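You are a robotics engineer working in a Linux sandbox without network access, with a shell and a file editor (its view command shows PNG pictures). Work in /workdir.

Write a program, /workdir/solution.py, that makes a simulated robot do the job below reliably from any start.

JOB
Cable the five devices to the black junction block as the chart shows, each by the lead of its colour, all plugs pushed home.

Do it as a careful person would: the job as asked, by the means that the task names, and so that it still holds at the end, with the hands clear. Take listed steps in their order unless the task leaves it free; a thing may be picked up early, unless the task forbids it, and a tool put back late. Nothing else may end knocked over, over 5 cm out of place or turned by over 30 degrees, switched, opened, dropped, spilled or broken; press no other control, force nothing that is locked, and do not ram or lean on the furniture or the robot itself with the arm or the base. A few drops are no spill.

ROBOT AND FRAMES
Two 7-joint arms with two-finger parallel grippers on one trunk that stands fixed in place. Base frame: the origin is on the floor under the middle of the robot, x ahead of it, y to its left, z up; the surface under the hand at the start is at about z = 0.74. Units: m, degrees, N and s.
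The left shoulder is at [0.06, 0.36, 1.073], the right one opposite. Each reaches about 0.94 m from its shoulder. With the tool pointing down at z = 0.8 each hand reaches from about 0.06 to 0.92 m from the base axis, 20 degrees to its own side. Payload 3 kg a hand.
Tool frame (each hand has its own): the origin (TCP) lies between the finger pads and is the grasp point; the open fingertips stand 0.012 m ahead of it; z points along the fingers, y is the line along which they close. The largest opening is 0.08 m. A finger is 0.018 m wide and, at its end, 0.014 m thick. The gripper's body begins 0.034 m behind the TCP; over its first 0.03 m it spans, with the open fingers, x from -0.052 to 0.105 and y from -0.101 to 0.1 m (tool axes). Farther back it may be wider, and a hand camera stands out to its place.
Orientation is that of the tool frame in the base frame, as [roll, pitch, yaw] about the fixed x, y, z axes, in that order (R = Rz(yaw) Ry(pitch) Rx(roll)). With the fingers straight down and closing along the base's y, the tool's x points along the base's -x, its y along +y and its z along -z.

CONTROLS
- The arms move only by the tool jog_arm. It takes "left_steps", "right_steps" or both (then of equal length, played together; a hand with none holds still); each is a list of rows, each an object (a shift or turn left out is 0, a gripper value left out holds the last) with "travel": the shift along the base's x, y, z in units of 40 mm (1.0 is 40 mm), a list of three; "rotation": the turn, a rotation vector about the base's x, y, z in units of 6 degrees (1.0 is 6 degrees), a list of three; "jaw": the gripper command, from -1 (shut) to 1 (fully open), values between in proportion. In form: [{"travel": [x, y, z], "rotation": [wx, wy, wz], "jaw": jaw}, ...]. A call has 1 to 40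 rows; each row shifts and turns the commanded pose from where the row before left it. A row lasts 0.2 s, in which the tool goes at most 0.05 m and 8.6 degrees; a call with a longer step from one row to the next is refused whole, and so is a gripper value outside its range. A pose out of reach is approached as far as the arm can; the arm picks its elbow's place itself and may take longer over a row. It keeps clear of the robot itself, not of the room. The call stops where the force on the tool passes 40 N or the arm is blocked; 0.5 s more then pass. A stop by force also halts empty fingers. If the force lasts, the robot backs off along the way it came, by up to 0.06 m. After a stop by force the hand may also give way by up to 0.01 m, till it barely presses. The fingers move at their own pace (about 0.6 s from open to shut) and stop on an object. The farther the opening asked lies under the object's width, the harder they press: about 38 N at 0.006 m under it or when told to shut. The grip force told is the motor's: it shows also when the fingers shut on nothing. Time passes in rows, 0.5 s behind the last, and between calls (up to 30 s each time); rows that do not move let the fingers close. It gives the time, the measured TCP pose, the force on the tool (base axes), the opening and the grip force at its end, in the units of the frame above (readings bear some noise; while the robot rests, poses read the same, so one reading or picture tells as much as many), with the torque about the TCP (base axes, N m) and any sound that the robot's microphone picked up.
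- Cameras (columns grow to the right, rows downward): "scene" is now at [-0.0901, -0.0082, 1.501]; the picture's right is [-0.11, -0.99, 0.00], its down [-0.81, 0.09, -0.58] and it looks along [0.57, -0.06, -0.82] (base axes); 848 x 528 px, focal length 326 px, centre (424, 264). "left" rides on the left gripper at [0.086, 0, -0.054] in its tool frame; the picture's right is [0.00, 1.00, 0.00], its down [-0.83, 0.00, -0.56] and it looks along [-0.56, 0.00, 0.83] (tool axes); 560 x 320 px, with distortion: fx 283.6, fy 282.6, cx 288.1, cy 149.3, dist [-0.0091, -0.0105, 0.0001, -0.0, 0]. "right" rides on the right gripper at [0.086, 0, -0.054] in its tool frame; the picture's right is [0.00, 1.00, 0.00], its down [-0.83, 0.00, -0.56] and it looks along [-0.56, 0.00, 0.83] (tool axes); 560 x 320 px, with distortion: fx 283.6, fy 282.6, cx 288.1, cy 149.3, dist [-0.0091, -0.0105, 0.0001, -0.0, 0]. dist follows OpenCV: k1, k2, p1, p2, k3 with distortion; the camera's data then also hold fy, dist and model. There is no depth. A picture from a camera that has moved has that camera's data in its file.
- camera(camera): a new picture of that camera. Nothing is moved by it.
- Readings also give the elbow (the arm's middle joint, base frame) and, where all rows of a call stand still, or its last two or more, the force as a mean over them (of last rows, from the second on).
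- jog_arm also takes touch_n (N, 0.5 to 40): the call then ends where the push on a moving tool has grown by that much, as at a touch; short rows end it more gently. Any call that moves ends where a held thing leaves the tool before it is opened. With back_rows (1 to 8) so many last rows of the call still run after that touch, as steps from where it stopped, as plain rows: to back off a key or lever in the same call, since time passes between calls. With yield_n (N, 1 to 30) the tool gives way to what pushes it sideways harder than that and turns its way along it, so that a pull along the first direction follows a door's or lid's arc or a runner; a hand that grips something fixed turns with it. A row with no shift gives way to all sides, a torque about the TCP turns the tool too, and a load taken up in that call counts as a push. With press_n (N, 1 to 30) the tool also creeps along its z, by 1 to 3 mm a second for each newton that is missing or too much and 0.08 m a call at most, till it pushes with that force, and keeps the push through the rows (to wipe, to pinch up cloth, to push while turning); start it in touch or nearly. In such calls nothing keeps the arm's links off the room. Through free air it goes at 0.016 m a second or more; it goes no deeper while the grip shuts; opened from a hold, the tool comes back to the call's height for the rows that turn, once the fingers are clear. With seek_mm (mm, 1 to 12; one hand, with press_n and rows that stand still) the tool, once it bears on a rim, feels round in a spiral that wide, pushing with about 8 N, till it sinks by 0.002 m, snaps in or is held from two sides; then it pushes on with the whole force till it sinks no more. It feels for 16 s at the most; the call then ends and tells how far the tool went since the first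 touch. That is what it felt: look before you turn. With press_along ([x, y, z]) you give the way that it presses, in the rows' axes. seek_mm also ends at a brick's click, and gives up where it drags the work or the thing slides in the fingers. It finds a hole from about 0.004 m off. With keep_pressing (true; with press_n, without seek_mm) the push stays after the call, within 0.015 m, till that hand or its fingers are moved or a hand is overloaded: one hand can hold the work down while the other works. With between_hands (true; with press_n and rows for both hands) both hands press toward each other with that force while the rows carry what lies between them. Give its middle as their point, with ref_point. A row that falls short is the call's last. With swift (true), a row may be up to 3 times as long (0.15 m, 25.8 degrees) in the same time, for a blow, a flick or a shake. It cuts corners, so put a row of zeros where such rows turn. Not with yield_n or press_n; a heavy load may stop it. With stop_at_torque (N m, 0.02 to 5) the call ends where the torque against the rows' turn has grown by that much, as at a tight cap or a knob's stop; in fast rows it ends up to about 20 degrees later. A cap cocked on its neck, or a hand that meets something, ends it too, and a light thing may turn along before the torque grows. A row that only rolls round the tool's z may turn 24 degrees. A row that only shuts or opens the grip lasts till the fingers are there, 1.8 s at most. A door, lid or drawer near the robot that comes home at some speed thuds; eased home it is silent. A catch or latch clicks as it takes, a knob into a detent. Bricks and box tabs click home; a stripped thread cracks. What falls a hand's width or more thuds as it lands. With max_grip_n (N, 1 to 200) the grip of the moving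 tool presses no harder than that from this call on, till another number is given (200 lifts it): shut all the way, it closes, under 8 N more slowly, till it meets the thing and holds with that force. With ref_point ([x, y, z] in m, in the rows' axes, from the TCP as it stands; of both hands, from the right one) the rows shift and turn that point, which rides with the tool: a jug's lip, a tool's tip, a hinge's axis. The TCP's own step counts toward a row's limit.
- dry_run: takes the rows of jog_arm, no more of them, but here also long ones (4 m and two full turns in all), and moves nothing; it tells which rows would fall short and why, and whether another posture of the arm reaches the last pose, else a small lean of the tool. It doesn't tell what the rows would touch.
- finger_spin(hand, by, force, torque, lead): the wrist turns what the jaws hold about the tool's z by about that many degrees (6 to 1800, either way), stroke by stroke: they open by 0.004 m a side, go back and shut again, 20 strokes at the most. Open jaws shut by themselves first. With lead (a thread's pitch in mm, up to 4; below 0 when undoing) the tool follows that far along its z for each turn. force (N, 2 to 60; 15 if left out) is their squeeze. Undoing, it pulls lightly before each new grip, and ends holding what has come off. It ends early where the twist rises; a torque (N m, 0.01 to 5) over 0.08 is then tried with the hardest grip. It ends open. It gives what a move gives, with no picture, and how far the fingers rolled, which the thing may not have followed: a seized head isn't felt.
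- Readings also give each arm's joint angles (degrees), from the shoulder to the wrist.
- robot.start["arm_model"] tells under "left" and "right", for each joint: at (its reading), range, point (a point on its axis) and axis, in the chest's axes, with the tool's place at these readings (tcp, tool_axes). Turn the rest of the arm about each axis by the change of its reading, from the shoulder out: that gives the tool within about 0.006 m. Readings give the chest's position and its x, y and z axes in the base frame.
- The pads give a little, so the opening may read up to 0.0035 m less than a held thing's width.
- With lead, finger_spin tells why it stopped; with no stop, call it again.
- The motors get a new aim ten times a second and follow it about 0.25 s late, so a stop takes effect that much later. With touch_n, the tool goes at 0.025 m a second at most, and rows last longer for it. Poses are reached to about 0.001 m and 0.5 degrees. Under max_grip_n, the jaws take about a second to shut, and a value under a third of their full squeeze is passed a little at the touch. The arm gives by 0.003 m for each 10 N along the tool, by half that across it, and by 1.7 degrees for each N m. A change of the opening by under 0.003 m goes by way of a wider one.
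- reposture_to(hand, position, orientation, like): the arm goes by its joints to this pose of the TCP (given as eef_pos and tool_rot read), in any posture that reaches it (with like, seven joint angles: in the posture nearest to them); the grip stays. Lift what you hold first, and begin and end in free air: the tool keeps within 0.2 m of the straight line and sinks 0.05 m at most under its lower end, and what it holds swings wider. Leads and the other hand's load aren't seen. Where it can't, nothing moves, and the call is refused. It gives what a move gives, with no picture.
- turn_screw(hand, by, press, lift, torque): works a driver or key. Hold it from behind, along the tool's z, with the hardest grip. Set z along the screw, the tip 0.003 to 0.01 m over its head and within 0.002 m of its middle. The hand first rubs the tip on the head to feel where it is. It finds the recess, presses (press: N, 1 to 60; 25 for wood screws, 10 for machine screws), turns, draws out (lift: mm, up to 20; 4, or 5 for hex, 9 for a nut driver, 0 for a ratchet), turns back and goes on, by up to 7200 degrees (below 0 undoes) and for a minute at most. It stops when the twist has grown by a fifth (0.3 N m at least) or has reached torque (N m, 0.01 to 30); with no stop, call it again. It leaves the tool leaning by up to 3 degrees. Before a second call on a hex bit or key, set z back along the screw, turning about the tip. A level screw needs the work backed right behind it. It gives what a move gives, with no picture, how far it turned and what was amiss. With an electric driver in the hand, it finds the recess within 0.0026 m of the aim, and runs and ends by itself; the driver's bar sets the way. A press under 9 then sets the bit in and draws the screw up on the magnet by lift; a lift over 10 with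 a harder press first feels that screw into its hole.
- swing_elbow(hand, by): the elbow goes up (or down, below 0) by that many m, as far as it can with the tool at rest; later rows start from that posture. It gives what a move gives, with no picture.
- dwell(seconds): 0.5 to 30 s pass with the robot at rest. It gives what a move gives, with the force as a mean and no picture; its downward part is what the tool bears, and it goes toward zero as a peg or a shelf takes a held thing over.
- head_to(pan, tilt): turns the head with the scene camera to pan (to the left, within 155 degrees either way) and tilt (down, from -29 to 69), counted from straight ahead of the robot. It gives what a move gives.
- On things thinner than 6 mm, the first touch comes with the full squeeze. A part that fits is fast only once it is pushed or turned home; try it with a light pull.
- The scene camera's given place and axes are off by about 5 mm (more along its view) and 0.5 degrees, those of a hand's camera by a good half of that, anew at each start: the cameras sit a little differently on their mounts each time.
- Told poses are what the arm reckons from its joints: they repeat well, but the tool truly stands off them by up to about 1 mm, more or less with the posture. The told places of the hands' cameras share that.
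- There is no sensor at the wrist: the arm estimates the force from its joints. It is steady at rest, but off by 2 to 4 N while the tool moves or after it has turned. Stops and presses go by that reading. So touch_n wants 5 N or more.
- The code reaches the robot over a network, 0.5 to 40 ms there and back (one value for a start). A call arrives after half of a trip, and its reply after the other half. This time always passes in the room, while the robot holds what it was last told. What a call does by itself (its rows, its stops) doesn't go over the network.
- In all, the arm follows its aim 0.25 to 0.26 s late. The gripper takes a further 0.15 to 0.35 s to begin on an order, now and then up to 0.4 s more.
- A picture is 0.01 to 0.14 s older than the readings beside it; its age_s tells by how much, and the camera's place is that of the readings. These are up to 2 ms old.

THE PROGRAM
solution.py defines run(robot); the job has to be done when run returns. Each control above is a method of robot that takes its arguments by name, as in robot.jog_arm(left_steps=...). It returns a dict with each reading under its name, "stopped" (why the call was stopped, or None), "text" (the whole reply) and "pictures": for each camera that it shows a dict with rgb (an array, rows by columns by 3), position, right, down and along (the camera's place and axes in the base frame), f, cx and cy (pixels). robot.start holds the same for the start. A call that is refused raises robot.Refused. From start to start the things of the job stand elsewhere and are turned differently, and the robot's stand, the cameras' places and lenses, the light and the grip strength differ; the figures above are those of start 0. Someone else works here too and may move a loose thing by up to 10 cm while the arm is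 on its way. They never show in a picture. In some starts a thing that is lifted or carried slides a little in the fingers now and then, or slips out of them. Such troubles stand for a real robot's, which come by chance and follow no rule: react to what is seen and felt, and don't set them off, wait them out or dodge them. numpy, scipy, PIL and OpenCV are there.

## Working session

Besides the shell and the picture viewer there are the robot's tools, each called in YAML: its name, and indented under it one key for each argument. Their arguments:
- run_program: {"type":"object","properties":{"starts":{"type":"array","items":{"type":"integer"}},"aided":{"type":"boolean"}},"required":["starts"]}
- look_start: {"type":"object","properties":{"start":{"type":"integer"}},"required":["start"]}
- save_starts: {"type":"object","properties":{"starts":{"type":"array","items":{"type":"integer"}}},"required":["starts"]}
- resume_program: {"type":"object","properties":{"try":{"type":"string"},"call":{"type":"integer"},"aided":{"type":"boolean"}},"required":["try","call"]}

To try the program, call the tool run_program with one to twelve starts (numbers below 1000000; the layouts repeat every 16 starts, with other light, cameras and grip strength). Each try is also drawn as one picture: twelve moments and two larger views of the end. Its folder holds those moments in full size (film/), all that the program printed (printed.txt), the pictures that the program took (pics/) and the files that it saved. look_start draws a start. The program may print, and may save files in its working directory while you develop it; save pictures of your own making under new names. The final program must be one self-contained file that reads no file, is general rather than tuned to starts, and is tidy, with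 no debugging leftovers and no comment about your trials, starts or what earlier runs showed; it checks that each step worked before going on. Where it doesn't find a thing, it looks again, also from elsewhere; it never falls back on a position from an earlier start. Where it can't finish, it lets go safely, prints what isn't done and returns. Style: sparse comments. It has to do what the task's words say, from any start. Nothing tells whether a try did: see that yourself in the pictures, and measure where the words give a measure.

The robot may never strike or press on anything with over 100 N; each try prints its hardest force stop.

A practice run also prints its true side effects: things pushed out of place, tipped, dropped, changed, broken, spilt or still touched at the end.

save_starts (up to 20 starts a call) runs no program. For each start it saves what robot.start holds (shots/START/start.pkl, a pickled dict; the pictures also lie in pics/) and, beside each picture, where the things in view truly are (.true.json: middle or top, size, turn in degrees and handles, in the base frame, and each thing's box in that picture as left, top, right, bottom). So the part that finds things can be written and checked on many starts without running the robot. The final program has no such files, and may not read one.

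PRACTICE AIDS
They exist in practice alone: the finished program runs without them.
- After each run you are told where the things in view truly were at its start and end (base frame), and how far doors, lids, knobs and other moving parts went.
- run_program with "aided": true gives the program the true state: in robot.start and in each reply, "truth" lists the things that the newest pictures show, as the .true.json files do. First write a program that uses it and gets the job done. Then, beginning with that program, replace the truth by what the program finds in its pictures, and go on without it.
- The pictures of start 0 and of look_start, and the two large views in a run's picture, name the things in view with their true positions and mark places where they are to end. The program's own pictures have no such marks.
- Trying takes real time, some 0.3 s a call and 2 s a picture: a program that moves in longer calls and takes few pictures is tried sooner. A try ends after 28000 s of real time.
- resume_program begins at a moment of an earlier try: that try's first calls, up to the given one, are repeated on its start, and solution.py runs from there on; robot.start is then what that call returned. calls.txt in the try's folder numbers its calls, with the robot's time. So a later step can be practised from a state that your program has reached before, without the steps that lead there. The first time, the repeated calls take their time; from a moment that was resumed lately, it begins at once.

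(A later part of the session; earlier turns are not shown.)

run_program:
  starts: [122,138,80,82,87,92,94,95,98,100,105,107]

```text
start 122: the program ran to its end; ended at 609 s after 328 calls; force stops 0; side effects: none; picture: runs/070_start122/film.png
truly, at the start (base frame, m): orange lead middle [0.501, -0.045, 0.746]; orange plug middle [0.509, 0.228, 0.747], turned 176.0 degrees; orange plug middle [0.502, -0.317, 0.747], turned -179.0 degrees; green lead middle [0.305, 0.048, 0.743]; green plug middle [0.303, 0.32, 0.747], turned -180.0 degrees; green plug middle [0.307, -0.224, 0.747], turned -180.0 degrees; purple lead middle [0.375, -0.008, 0.743]; purple plug middle [0.396, 0.263, 0.747], turned 176.0 degrees; purple plug middle [0.354, -0.279, 0.747], turned 176.0 degrees; yellow lead middle [0.507, 0.059, 0.743]; yellow plug middle [0.527, 0.329, 0.747], turned 180.0 degrees; yellow plug middle [0.481, -0.211, 0.747], turned 178.0 degrees; black lead middle [0.414, 0.101, 0.743]; black plug middle [0.426, 0.373, 0.747], turned 178.0 degrees; black plug middle [0.403, -0.171, 0.747], turned 178.0 degrees; cabling chart middle [0.836, 0.113, 0.918], turned -79.0 degrees
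truly, at the end (base frame, m): orange lead middle [0.405, 0.271, 0.758]; orange plug middle [0.537, 0.4, 0.782], turned 90.0 degrees; orange plug middle [0.537, 0.146, 0.781], turned -90.0 degrees; green lead middle [0.403, 0.171, 0.761]; green plug middle [0.537, 0.29, 0.782], turned 90.0 degrees; green plug middle [0.537, 0.054, 0.781], turned -90.0 degrees; purple lead middle [0.409, 0.053, 0.761]; purple plug middle [0.537, 0.192, 0.782], turned 90.0 degrees; purple plug middle [0.537, -0.09, 0.781], turned -89.0 degrees; yellow lead middle [0.414, -0.053, 0.757]; yellow plug middle [0.537, 0.1, 0.782], turned 90.0 degrees; yellow plug middle [0.537, -0.201, 0.781], turned -89.0 degrees; black lead middle [0.416, -0.15, 0.757]; black plug middle [0.537, 0.008, 0.782], turned 90.0 degrees; black plug middle [0.537, -0.31, 0.781], turned -90.0 degrees

start 138: the program ran to its end; ended at 512 s after 301 calls; force stops 0; side effects: none; picture: runs/070_start138/film.png
truly, at the start (base frame, m): orange lead middle [0.501, -0.044, 0.746]; orange plug middle [0.509, 0.228, 0.747], turned 176.0 degrees; orange plug middle [0.503, -0.317, 0.747], turned -179.0 degrees; green lead middle [0.305, 0.048, 0.743]; green plug middle [0.303, 0.32, 0.747], turned -180.0 degrees; green plug middle [0.307, -0.224, 0.747], turned -180.0 degrees; purple lead middle [0.375, -0.008, 0.743]; purple plug middle [0.395, 0.264, 0.747], turned 176.0 degrees; purple plug middle [0.354, -0.279, 0.747], turned 176.0 degrees; yellow lead middle [0.507, 0.059, 0.743]; yellow plug middle [0.527, 0.329, 0.747], turned 180.0 degrees; yellow plug middle [0.481, -0.211, 0.747], turned 178.0 degrees; black lead middle [0.414, 0.101, 0.743]; black plug middle [0.425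, 0.373, 0.747], turned 178.0 degrees; black plug middle [0.403, -0.171, 0.747], turned 178.0 degrees; cabling chart middle [0.836, 0.113, 0.918], turned -79.0 degrees
truly, at the end (base frame, m): orange lead middle [0.405, 0.273, 0.758]; orange plug middle [0.537, 0.4, 0.782], turned 90.0 degrees; orange plug middle [0.537, 0.146, 0.782], turned -90.0 degrees; green lead middle [0.403, 0.171, 0.761]; green plug middle [0.537, 0.29, 0.782], turned 90.0 degrees; green plug middle [0.537, 0.054, 0.782], turned -90.0 degrees; purple lead middle [0.409, 0.052, 0.76]; purple plug middle [0.537, 0.192, 0.782], turned 90.0 degrees; purple plug middle [0.537, -0.09, 0.781], turned -89.0 degrees; yellow lead middle [0.413, -0.05, 0.757]; yellow plug middle [0.537, 0.1, 0.782], turned 90.0 degrees; yellow plug middle [0.537, -0.2, 0.781], turned -89.0 degrees; black lead middle [0.417, -0.151, 0.759]; black plug middle [0.537, 0.008, 0.782], turned 90.0 degrees; black plug middle [0.537, -0.31, 0.782], turned -90.0 degrees

start 80: the program ran to its end; ended at 526 s after 305 calls; force stops 0; side effects: none; picture: runs/070_start80/film.png
truly, at the start (base frame, m): orange lead middle [0.429, 0.075, 0.743]; orange plug middle [0.422, 0.347, 0.747], turned -179.0 degrees; orange plug middle [0.435, -0.197, 0.747], turned -179.0 degrees; green lead middle [0.309, -0.09, 0.743]; green plug middle [0.297, 0.182, 0.747], turned -177.0 degrees; green plug middle [0.322, -0.361, 0.747], turned -177.0 degrees; purple lead middle [0.377, 0.017, 0.743]; purple plug middle [0.376, 0.289, 0.747], turned -180.0 degrees; purple plug middle [0.379, -0.255, 0.747], turned -180.0 degrees; yellow lead middle [0.485, 0.113, 0.743]; yellow plug middle [0.495, 0.384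, 0.747], turned 178.0 degrees; yellow plug middle [0.474, -0.159, 0.747], turned 178.0 degrees; black lead middle [0.34, 0.029, 0.743]; black plug middle [0.341, 0.301, 0.747], turned 180.0 degrees; black plug middle [0.34, -0.243, 0.747], turned 180.0 degrees; cabling chart middle [0.809, 0.095, 0.918], turned -83.0 degrees
truly, at the end (base frame, m): orange lead middle [0.405, 0.272, 0.76]; orange plug middle [0.537, 0.4, 0.782], turned 90.0 degrees; orange plug middle [0.537, 0.146, 0.782], turned -90.0 degrees; green lead middle [0.403, 0.171, 0.761]; green plug middle [0.537, 0.29, 0.782], turned 90.0 degrees; green plug middle [0.537, 0.054, 0.782], turned -90.0 degrees; purple lead middle [0.409, 0.052, 0.759]; purple plug middle [0.537, 0.192, 0.782], turned 90.0 degrees; purple plug middle [0.537, -0.09, 0.782], turned -91.0 degrees; yellow lead middle [0.413, -0.055, 0.758]; yellow plug middle [0.537, 0.1, 0.782], turned 90.0 degrees; yellow plug middle [0.537, -0.2, 0.782], turned -90.0 degrees; black lead middle [0.417, -0.15, 0.759]; black plug middle [0.537, 0.008, 0.781], turned 90.0 degrees; black plug middle [0.537, -0.31, 0.782], turned -90.0 degrees

start 82: the program ran to its end; ended at 464 s after 270 calls; force stops 0; side effects: none; picture: runs/070_start82/film.png
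truly, at the start (base frame, m): orange lead middle [0.536, 0.067, 0.743]; orange plug middle [0.517, 0.337, 0.747], turned -177.0 degrees; orange plug middle [0.56, -0.203, 0.747], turned -177.0 degrees; green lead middle [0.369, -0.121, 0.743]; green plug middle [0.363, 0.151, 0.747], turned -179.0 degrees; green plug middle [0.376, -0.393, 0.747], turned -179.0 degrees; purple lead middle [0.436, -0.019, 0.743]; purple plug middle [0.43, 0.253, 0.747], turned -179.0 degrees; purple plug middle [0.44, -0.291, 0.747], turned -179.0 degrees; yellow lead middle [0.523, -0.107, 0.744]; yellow plug middle [0.546, 0.164, 0.747], turned 172.0 degrees; yellow plug middle [0.505, -0.379, 0.747], turned 176.0 degrees; black lead middle [0.493, -0.032, 0.743]; black plug middle [0.492, 0.24, 0.747], turned -180.0 degrees; black plug middle [0.494, -0.304, 0.747], turned -180.0 degrees; cabling chart middle [0.875, -0.101, 0.918], turned -98.0 degrees
truly, at the end (base frame, m): orange lead middle [0.455, 0.172, 0.759]; orange plug middle [0.587, 0.3, 0.782], turned 90.0 degrees; orange plug middle [0.587, 0.046, 0.782], turned -90.0 degrees; green lead middle [0.453, 0.072, 0.759]; green plug middle [0.587, 0.19, 0.782], turned 90.0 degrees; green plug middle [0.587, -0.046, 0.781], turned -90.0 degrees; purple lead middle [0.459, -0.047, 0.762]; purple plug middle [0.587, 0.092, 0.782], turned 90.0 degrees; purple plug middle [0.587, -0.19, 0.782], turned -91.0 degrees; yellow lead middle [0.463, -0.15, 0.756]; yellow plug middle [0.587, 0.0, 0.782], turned 90.0 degrees; yellow plug middle [0.587, -0.3, 0.782], turned -90.0 degrees; black lead middle [0.467, -0.249, 0.758]; black plug middle [0.587, -0.092, 0.782], turned 90.0 degrees; black plug middle [0.587, -0.41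, 0.782], turned -90.0 degrees

start 87: the program ran to its end; ended at 468 s after 292 calls; force stops 0; side effects: none; picture: runs/070_start87/film.png
truly, at the start (base frame, m): orange lead middle [0.445, 0.068, 0.743]; orange plug middle [0.448, 0.34, 0.747], turned 179.0 degrees; orange plug middle [0.441, -0.204, 0.747], turned 179.0 degrees; green lead middle [0.291, -0.063, 0.743]; green plug middle [0.295, 0.209, 0.747], turned 179.0 degrees; green plug middle [0.288, -0.335, 0.747], turned 179.0 degrees; purple lead middle [0.389, -0.14, 0.743]; purple plug middle [0.365, 0.131, 0.747], turned -175.0 degrees; purple plug middle [0.412, -0.411, 0.747], turned -175.0 degrees; yellow lead middle [0.503, -0.15, 0.743]; yellow plug middle [0.513, 0.122, 0.747], turned 178.0 degrees; yellow plug middle [0.493, -0.421, 0.747], turned 178.0 degrees; black lead middle [0.348, 0.094, 0.743]; black plug middle [0.368, 0.365, 0.747], turned 176.0 degrees; black plug middle [0.327, -0.177, 0.747], turned 176.0 degrees; cabling chart middle [0.806, -0.113, 0.918], turned -93.0 degrees
truly, at the end (base frame, m): orange lead middle [0.405, 0.172, 0.759]; orange plug middle [0.537, 0.3, 0.783], turned 90.0 degrees; orange plug middle [0.537, 0.046, 0.782], turned -90.0 degrees; green lead middle [0.403, 0.072, 0.761]; green plug middle [0.537, 0.19, 0.782], turned 90.0 degrees; green plug middle [0.537, -0.046, 0.782], turned -90.0 degrees; purple lead middle [0.409, -0.045, 0.76]; purple plug middle [0.537, 0.092, 0.782], turned 90.0 degrees; purple plug middle [0.537, -0.19, 0.781], turned -89.0 degrees; yellow lead middle [0.413, -0.153, 0.758]; yellow plug middle [0.537, 0.0, 0.782], turned 90.0 degrees; yellow plug middle [0.537, -0.3, 0.782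], turned -90.0 degrees; black lead middle [0.417, -0.249, 0.759]; black plug middle [0.537, -0.092, 0.782], turned 90.0 degrees; black plug middle [0.537, -0.41, 0.781], turned -90.0 degrees

start 92: the program ran to its end; ended at 484 s after 288 calls; force stops 0; side effects: none; picture: runs/070_start92/film.png
truly, at the start (base frame, m): orange lead middle [0.551, 0.056, 0.744]; orange plug middle [0.503, 0.319, 0.747], turned -176.0 degrees; orange plug middle [0.642, -0.199, 0.747], turned -163.0 degrees; green lead middle [0.41, -0.088, 0.743]; green plug middle [0.404, 0.184, 0.747], turned -179.0 degrees; green plug middle [0.416, -0.36, 0.747], turned -179.0 degrees; purple lead middle [0.489, -0.131, 0.745]; purple plug middle [0.426, 0.133, 0.748], turned -162.0 degrees; purple plug middle [0.529, -0.4, 0.747], turned -176.0 degrees; yellow lead middle [0.59, -0.005, 0.743]; yellow plug middle [0.563, 0.265, 0.747], turned -174.0 degrees; yellow plug middle [0.616, -0.276, 0.747], turned -174.0 degrees; black lead middle [0.466, -0.041, 0.743]; black plug middle [0.44, 0.23, 0.747], turned -174.0 degrees; black plug middle [0.493, -0.312, 0.747], turned -174.0 degrees; cabling chart middle [0.915, -0.073, 0.918], turned -82.0 degrees
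truly, at the end (base frame, m): orange lead middle [0.505, 0.223, 0.76]; orange plug middle [0.637, 0.35, 0.782], turned 90.0 degrees; orange plug middle [0.637, 0.096, 0.782], turned -90.0 degrees; green lead middle [0.503, 0.121, 0.76]; green plug middle [0.637, 0.24, 0.783], turned 91.0 degrees; green plug middle [0.637, 0.004, 0.782], turned -90.0 degrees; purple lead middle [0.509, 0.002, 0.762]; purple plug middle [0.637, 0.142, 0.782], turned 90.0 degrees; purple plug middle [0.637, -0.14, 0.782], turned -90.0 degrees; yellow lead middle [0.513, -0.099, 0.757]; yellow plug middle [0.637, 0.05, 0.782], turned 90.0 degrees; yellow plug middle [0.637, -0.25, 0.782], turned -90.0 degrees; black lead middle [0.517, -0.2, 0.757]; black plug middle [0.637, -0.042, 0.782], turned 90.0 degrees; black plug middle [0.636, -0.36, 0.781], turned -90.0 degrees

start 94: the program ran to its end; ended at 510 s after 295 calls; force stops 0; side effects: none; picture: runs/070_start94/film.png
truly, at the start (base frame, m): orange lead middle [0.487, -0.09, 0.744]; orange plug middle [0.501, 0.181, 0.748], turned 177.0 degrees; orange plug middle [0.469, -0.361, 0.747], turned 177.0 degrees; green lead middle [0.288, -0.022, 0.743]; green plug middle [0.294, 0.25, 0.747], turned 179.0 degrees; green plug middle [0.281, -0.294, 0.747], turned 179.0 degrees; purple lead middle [0.5, 0.095, 0.743]; purple plug middle [0.471, 0.366, 0.747], turned -172.0 degrees; purple plug middle [0.527, -0.175, 0.747], turned -174.0 degrees; yellow lead middle [0.438, 0.01, 0.743]; yellow plug middle [0.402, 0.275, 0.75], turned -161.0 degrees; yellow plug middle [0.419, -0.26, 0.747], turned 174.0 degrees; black lead middle [0.368, 0.133, 0.743]; black plug middle [0.407, 0.402, 0.747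], turned 171.0 degrees; black plug middle [0.328, -0.136, 0.747], turned 172.0 degrees; cabling chart middle [0.823, 0.07, 0.918], turned -108.0 degrees
truly, at the end (base frame, m): orange lead middle [0.405, 0.222, 0.759]; orange plug middle [0.537, 0.35, 0.782], turned 90.0 degrees; orange plug middle [0.537, 0.096, 0.782], turned -90.0 degrees; green lead middle [0.403, 0.121, 0.76]; green plug middle [0.537, 0.24, 0.781], turned 90.0 degrees; green plug middle [0.537, 0.004, 0.781], turned -90.0 degrees; purple lead middle [0.409, 0.001, 0.759]; purple plug middle [0.537, 0.142, 0.782], turned 90.0 degrees; purple plug middle [0.537, -0.14, 0.782], turned -90.0 degrees; yellow lead middle [0.413, -0.103, 0.757]; yellow plug middle [0.537, 0.05, 0.782], turned 90.0 degrees; yellow plug middle [0.537, -0.25, 0.782], turned -90.0 degrees; black lead middle [0.417, -0.2, 0.759]; black plug middle [0.537, -0.042, 0.781], turned 90.0 degrees; black plug middle [0.537, -0.36, 0.782], turned -90.0 degrees

start 95: the program ran to its end; ended at 546 s after 321 calls; force stops 0; side effects: none; picture: runs/070_start95/film.png
truly, at the start (base frame, m): orange lead middle [0.423, -0.011, 0.743]; orange plug middle [0.422, 0.261, 0.747], turned -180.0 degrees; orange plug middle [0.425, -0.283, 0.747], turned -180.0 degrees; green lead middle [0.282, 0.031, 0.743]; green plug middle [0.284, 0.303, 0.747], turned 180.0 degrees; green plug middle [0.281, -0.241, 0.747], turned 180.0 degrees; purple lead middle [0.492, -0.088, 0.743]; purple plug middle [0.482, 0.184, 0.747], turned -175.0 degrees; purple plug middle [0.486, -0.36, 0.747], turned 178.0 degrees; yellow lead middle [0.516, 0.061, 0.743]; yellow plug middle [0.506, 0.331, 0.747], turned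 179.0 degrees; yellow plug middle [0.511, -0.209, 0.747], turned 172.0 degrees; black lead middle [0.347, -0.064, 0.743]; black plug middle [0.352, 0.208, 0.747], turned 179.0 degrees; black plug middle [0.341, -0.336, 0.747], turned 179.0 degrees; cabling chart middle [0.754, -0.072, 0.918], turned -89.0 degrees
truly, at the end (base frame, m): orange lead middle [0.405, 0.222, 0.76]; orange plug middle [0.537, 0.35, 0.782], turned 90.0 degrees; orange plug middle [0.537, 0.096, 0.782], turned -90.0 degrees; green lead middle [0.403, 0.122, 0.761]; green plug middle [0.537, 0.24, 0.783], turned 91.0 degrees; green plug middle [0.537, 0.004, 0.781], turned -91.0 degrees; purple lead middle [0.409, 0.004, 0.759]; purple plug middle [0.537, 0.141, 0.782], turned 91.0 degrees; purple plug middle [0.537, -0.14, 0.782], turned -90.0 degrees; yellow lead middle [0.413, -0.105, 0.757]; yellow plug middle [0.537, 0.05, 0.782], turned 90.0 degrees; yellow plug middle [0.537, -0.251, 0.782], turned -89.0 degrees; black lead middle [0.417, -0.201, 0.76]; black plug middle [0.537, -0.042, 0.782], turned 90.0 degrees; black plug middle [0.537, -0.361, 0.782], turned -89.0 degrees

start 98: the program ran to its end; ended at 462 s after 274 calls; force stops 0; side effects: none; picture: runs/070_start98/film.png
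truly, at the start (base frame, m): orange lead middle [0.536, 0.067, 0.743]; orange plug middle [0.517, 0.337, 0.747], turned -177.0 degrees; orange plug middle [0.56, -0.203, 0.747], turned -177.0 degrees; green lead middle [0.369, -0.121, 0.743]; green plug middle [0.363, 0.151, 0.747], turned -179.0 degrees; green plug middle [0.376, -0.393, 0.747], turned -179.0 degrees; purple lead middle [0.436, -0.019, 0.743]; purple plug middle [0.43, 0.253, 0.747], turned -179.0 degrees; purple plug middle [0.44, -0.291, 0.747], turned -179.0 degrees; yellow lead middle [0.523, -0.107, 0.744]; yellow plug middle [0.546, 0.164, 0.747], turned 172.0 degrees; yellow plug middle [0.505, -0.379, 0.747], turned 176.0 degrees; black lead middle [0.493, -0.032, 0.743]; black plug middle [0.492, 0.24, 0.747], turned -180.0 degrees; black plug middle [0.494, -0.304, 0.747], turned -180.0 degrees; cabling chart middle [0.875, -0.101, 0.918], turned -98.0 degrees
truly, at the end (base frame, m): orange lead middle [0.455, 0.172, 0.758]; orange plug middle [0.587, 0.3, 0.782], turned 90.0 degrees; orange plug middle [0.587, 0.046, 0.782], turned -90.0 degrees; green lead middle [0.453, 0.071, 0.76]; green plug middle [0.587, 0.19, 0.782], turned 90.0 degrees; green plug middle [0.587, -0.046, 0.782], turned -90.0 degrees; purple lead middle [0.459, -0.049, 0.761]; purple plug middle [0.587, 0.092, 0.782], turned 90.0 degrees; purple plug middle [0.587, -0.19, 0.782], turned -90.0 degrees; yellow lead middle [0.463, -0.151, 0.758]; yellow plug middle [0.587, 0.0, 0.782], turned 90.0 degrees; yellow plug middle [0.587, -0.3, 0.782], turned -90.0 degrees; black lead middle [0.466, -0.249, 0.757]; black plug middle [0.587, -0.092, 0.782], turned 90.0 degrees; black plug middle [0.586, -0.41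, 0.78], turned -90.0 degrees

start 100: the program ran to its end; ended at 448 s after 270 calls; force stops 0; side effects: none; picture: runs/070_start100/film.png
truly, at the start (base frame, m): orange lead middle [0.593, 0.141, 0.743]; orange plug middle [0.567, 0.412, 0.747], turned -177.0 degrees; orange plug middle [0.607, -0.13, 0.747], turned -174.0 degrees; green lead middle [0.389, -0.019, 0.743]; green plug middle [0.385, 0.253, 0.747], turned -179.0 degrees; green plug middle [0.394, -0.291, 0.747], turned -179.0 degrees; purple lead middle [0.509, 0.081, 0.744]; purple plug middle [0.592, 0.335, 0.748], turned 160.0 degrees; purple plug middle [0.486, -0.186, 0.747], turned -179.0 degrees; yellow lead middle [0.557, 0.049, 0.743]; yellow plug middle [0.538, 0.32, 0.747], turned 176.0 degrees; yellow plug middle [0.578, -0.223, 0.747], turned -177.0 degrees; black lead middle [0.463, -0.002, 0.743]; black plug middle [0.477, 0.27, 0.747], turned 177.0 degrees; black plug middle [0.449, -0.273, 0.747], turned 177.0 degrees; cabling chart middle [0.9, -0.04, 0.918], turned -99.0 degrees
truly, at the end (base frame, m): orange lead middle [0.505, 0.222, 0.758]; orange plug middle [0.637, 0.35, 0.782], turned 90.0 degrees; orange plug middle [0.637, 0.096, 0.781], turned -90.0 degrees; green lead middle [0.503, 0.121, 0.76]; green plug middle [0.637, 0.24, 0.782], turned 90.0 degrees; green plug middle [0.637, 0.004, 0.782], turned -90.0 degrees; purple lead middle [0.509, 0.001, 0.759]; purple plug middle [0.637, 0.142, 0.782], turned 90.0 degrees; purple plug middle [0.637, -0.14, 0.782], turned -90.0 degrees; yellow lead middle [0.513, -0.106, 0.758]; yellow plug middle [0.637, 0.05, 0.782], turned 90.0 degrees; yellow plug middle [0.637, -0.25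, 0.782], turned -90.0 degrees; black lead middle [0.516, -0.2, 0.759]; black plug middle [0.637, -0.042, 0.782], turned 90.0 degrees; black plug middle [0.637, -0.36, 0.781], turned -89.0 degrees

start 105: the program ran to its end; ended at 561 s after 331 calls; force stops 0; side effects: none; picture: runs/070_start105/film.png
truly, at the start (base frame, m): orange lead middle [0.487, 0.094, 0.744]; orange plug middle [0.466, 0.358, 0.747], turned 171.0 degrees; orange plug middle [0.523, -0.17, 0.747], turned 177.0 degrees; green lead middle [0.297, -0.105, 0.743]; green plug middle [0.276, 0.16, 0.747], turned 170.0 degrees; green plug middle [0.345, -0.37, 0.747], turned -179.0 degrees; purple lead middle [0.408, 0.048, 0.743]; purple plug middle [0.422, 0.32, 0.747], turned 177.0 degrees; purple plug middle [0.394, -0.223, 0.747], turned 177.0 degrees; yellow lead middle [0.491, -0.111, 0.743]; yellow plug middle [0.517, 0.159, 0.747], turned 176.0 degrees; yellow plug middle [0.475, -0.382, 0.747], turned 176.0 degrees; black lead middle [0.323, 0.01, 0.744]; black plug middle [0.299, 0.281, 0.747], turned -174.0 degrees; black plug middle [0.317, -0.261, 0.748], turned 170.0 degrees; cabling chart middle [0.829, 0.13, 0.918], turned -111.0 degrees
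truly, at the end (base frame, m): orange lead middle [0.405, 0.222, 0.758]; orange plug middle [0.537, 0.35, 0.782], turned 90.0 degrees; orange plug middle [0.537, 0.096, 0.782], turned -90.0 degrees; green lead middle [0.403, 0.12, 0.76]; green plug middle [0.537, 0.24, 0.782], turned 90.0 degrees; green plug middle [0.537, 0.004, 0.782], turned -90.0 degrees; purple lead middle [0.409, 0.001, 0.76]; purple plug middle [0.537, 0.142, 0.782], turned 90.0 degrees; purple plug middle [0.537, -0.14, 0.781], turned -90.0 degrees; yellow lead middle [0.413, -0.099, 0.757]; yellow plug middle [0.537, 0.05, 0.782], turned 90.0 degrees; yellow plug middle [0.537, -0.25, 0.782], turned -90.0 degrees; black lead middle [0.416, -0.202, 0.759]; black plug middle [0.537, -0.042, 0.782], turned 90.0 degrees; black plug middle [0.537, -0.36, 0.782], turned -90.0 degrees

start 107: the program ran to its end; ended at 500 s after 281 calls; force stops 0; side effects: none; picture: runs/070_start107/film.png
truly, at the start (base frame, m): orange lead middle [0.41, 0.061, 0.745]; orange plug middle [0.442, 0.33, 0.747], turned 174.0 degrees; orange plug middle [0.419, -0.207, 0.747], turned -166.0 degrees; green lead middle [0.305, -0.121, 0.743]; green plug middle [0.286, 0.151, 0.747], turned -176.0 degrees; green plug middle [0.323, -0.392, 0.747], turned -176.0 degrees; purple lead middle [0.502, -0.047, 0.743]; purple plug middle [0.5, 0.225, 0.747], turned -180.0 degrees; purple plug middle [0.504, -0.319, 0.747], turned -180.0 degrees; yellow lead middle [0.426, 0.024, 0.743]; yellow plug middle [0.389, 0.292, 0.747], turned -179.0 degrees; yellow plug middle [0.466, -0.243, 0.747], turned -176.0 degrees; black lead middle [0.347, -0.011, 0.743]; black plug middle [0.342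, 0.261, 0.747], turned -179.0 degrees; black plug middle [0.353, -0.283, 0.747], turned -179.0 degrees; cabling chart middle [0.771, -0.119, 0.918], turned -93.0 degrees
truly, at the end (base frame, m): orange lead middle [0.405, 0.171, 0.76]; orange plug middle [0.537, 0.3, 0.782], turned 90.0 degrees; orange plug middle [0.537, 0.046, 0.782], turned -90.0 degrees; green lead middle [0.403, 0.071, 0.76]; green plug middle [0.537, 0.19, 0.782], turned 91.0 degrees; green plug middle [0.537, -0.046, 0.781], turned -90.0 degrees; purple lead middle [0.41, -0.051, 0.757]; purple plug middle [0.537, 0.091, 0.782], turned 91.0 degrees; purple plug middle [0.537, -0.19, 0.782], turned -90.0 degrees; yellow lead middle [0.413, -0.151, 0.758]; yellow plug middle [0.537, 0.0, 0.781], turned 90.0 degrees; yellow plug middle [0.537, -0.3, 0.782], turned -90.0 degrees; black lead middle [0.417, -0.25, 0.759]; black plug middle [0.537, -0.092, 0.782], turned 90.0 degrees; black plug middle [0.537, -0.41, 0.782], turned -90.0 degrees
```

```bash
cd /workdir && for d in runs/070_start*; do echo "== $d"; cat $d/printed.txt | head -20; done; ls runs/070_start122; head -5 runs/070_start122/calls.txt; cmp solution.py tmp/solution_v33.py && echo same
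```

```text
== runs/070_start100
== runs/070_start105
== runs/070_start107
== runs/070_start122
== runs/070_start138
== runs/070_start80
== runs/070_start82
== runs/070_start87
== runs/070_start92
== runs/070_start94
== runs/070_start95
== runs/070_start98
calls.txt
film
film.png
pics
printed.txt
solution.py
1 3.5 s jog_arm
2 4.6 s head_to
3 4.6 s camera
4 9.3 s jog_arm
5 9.3 s camera
same
```

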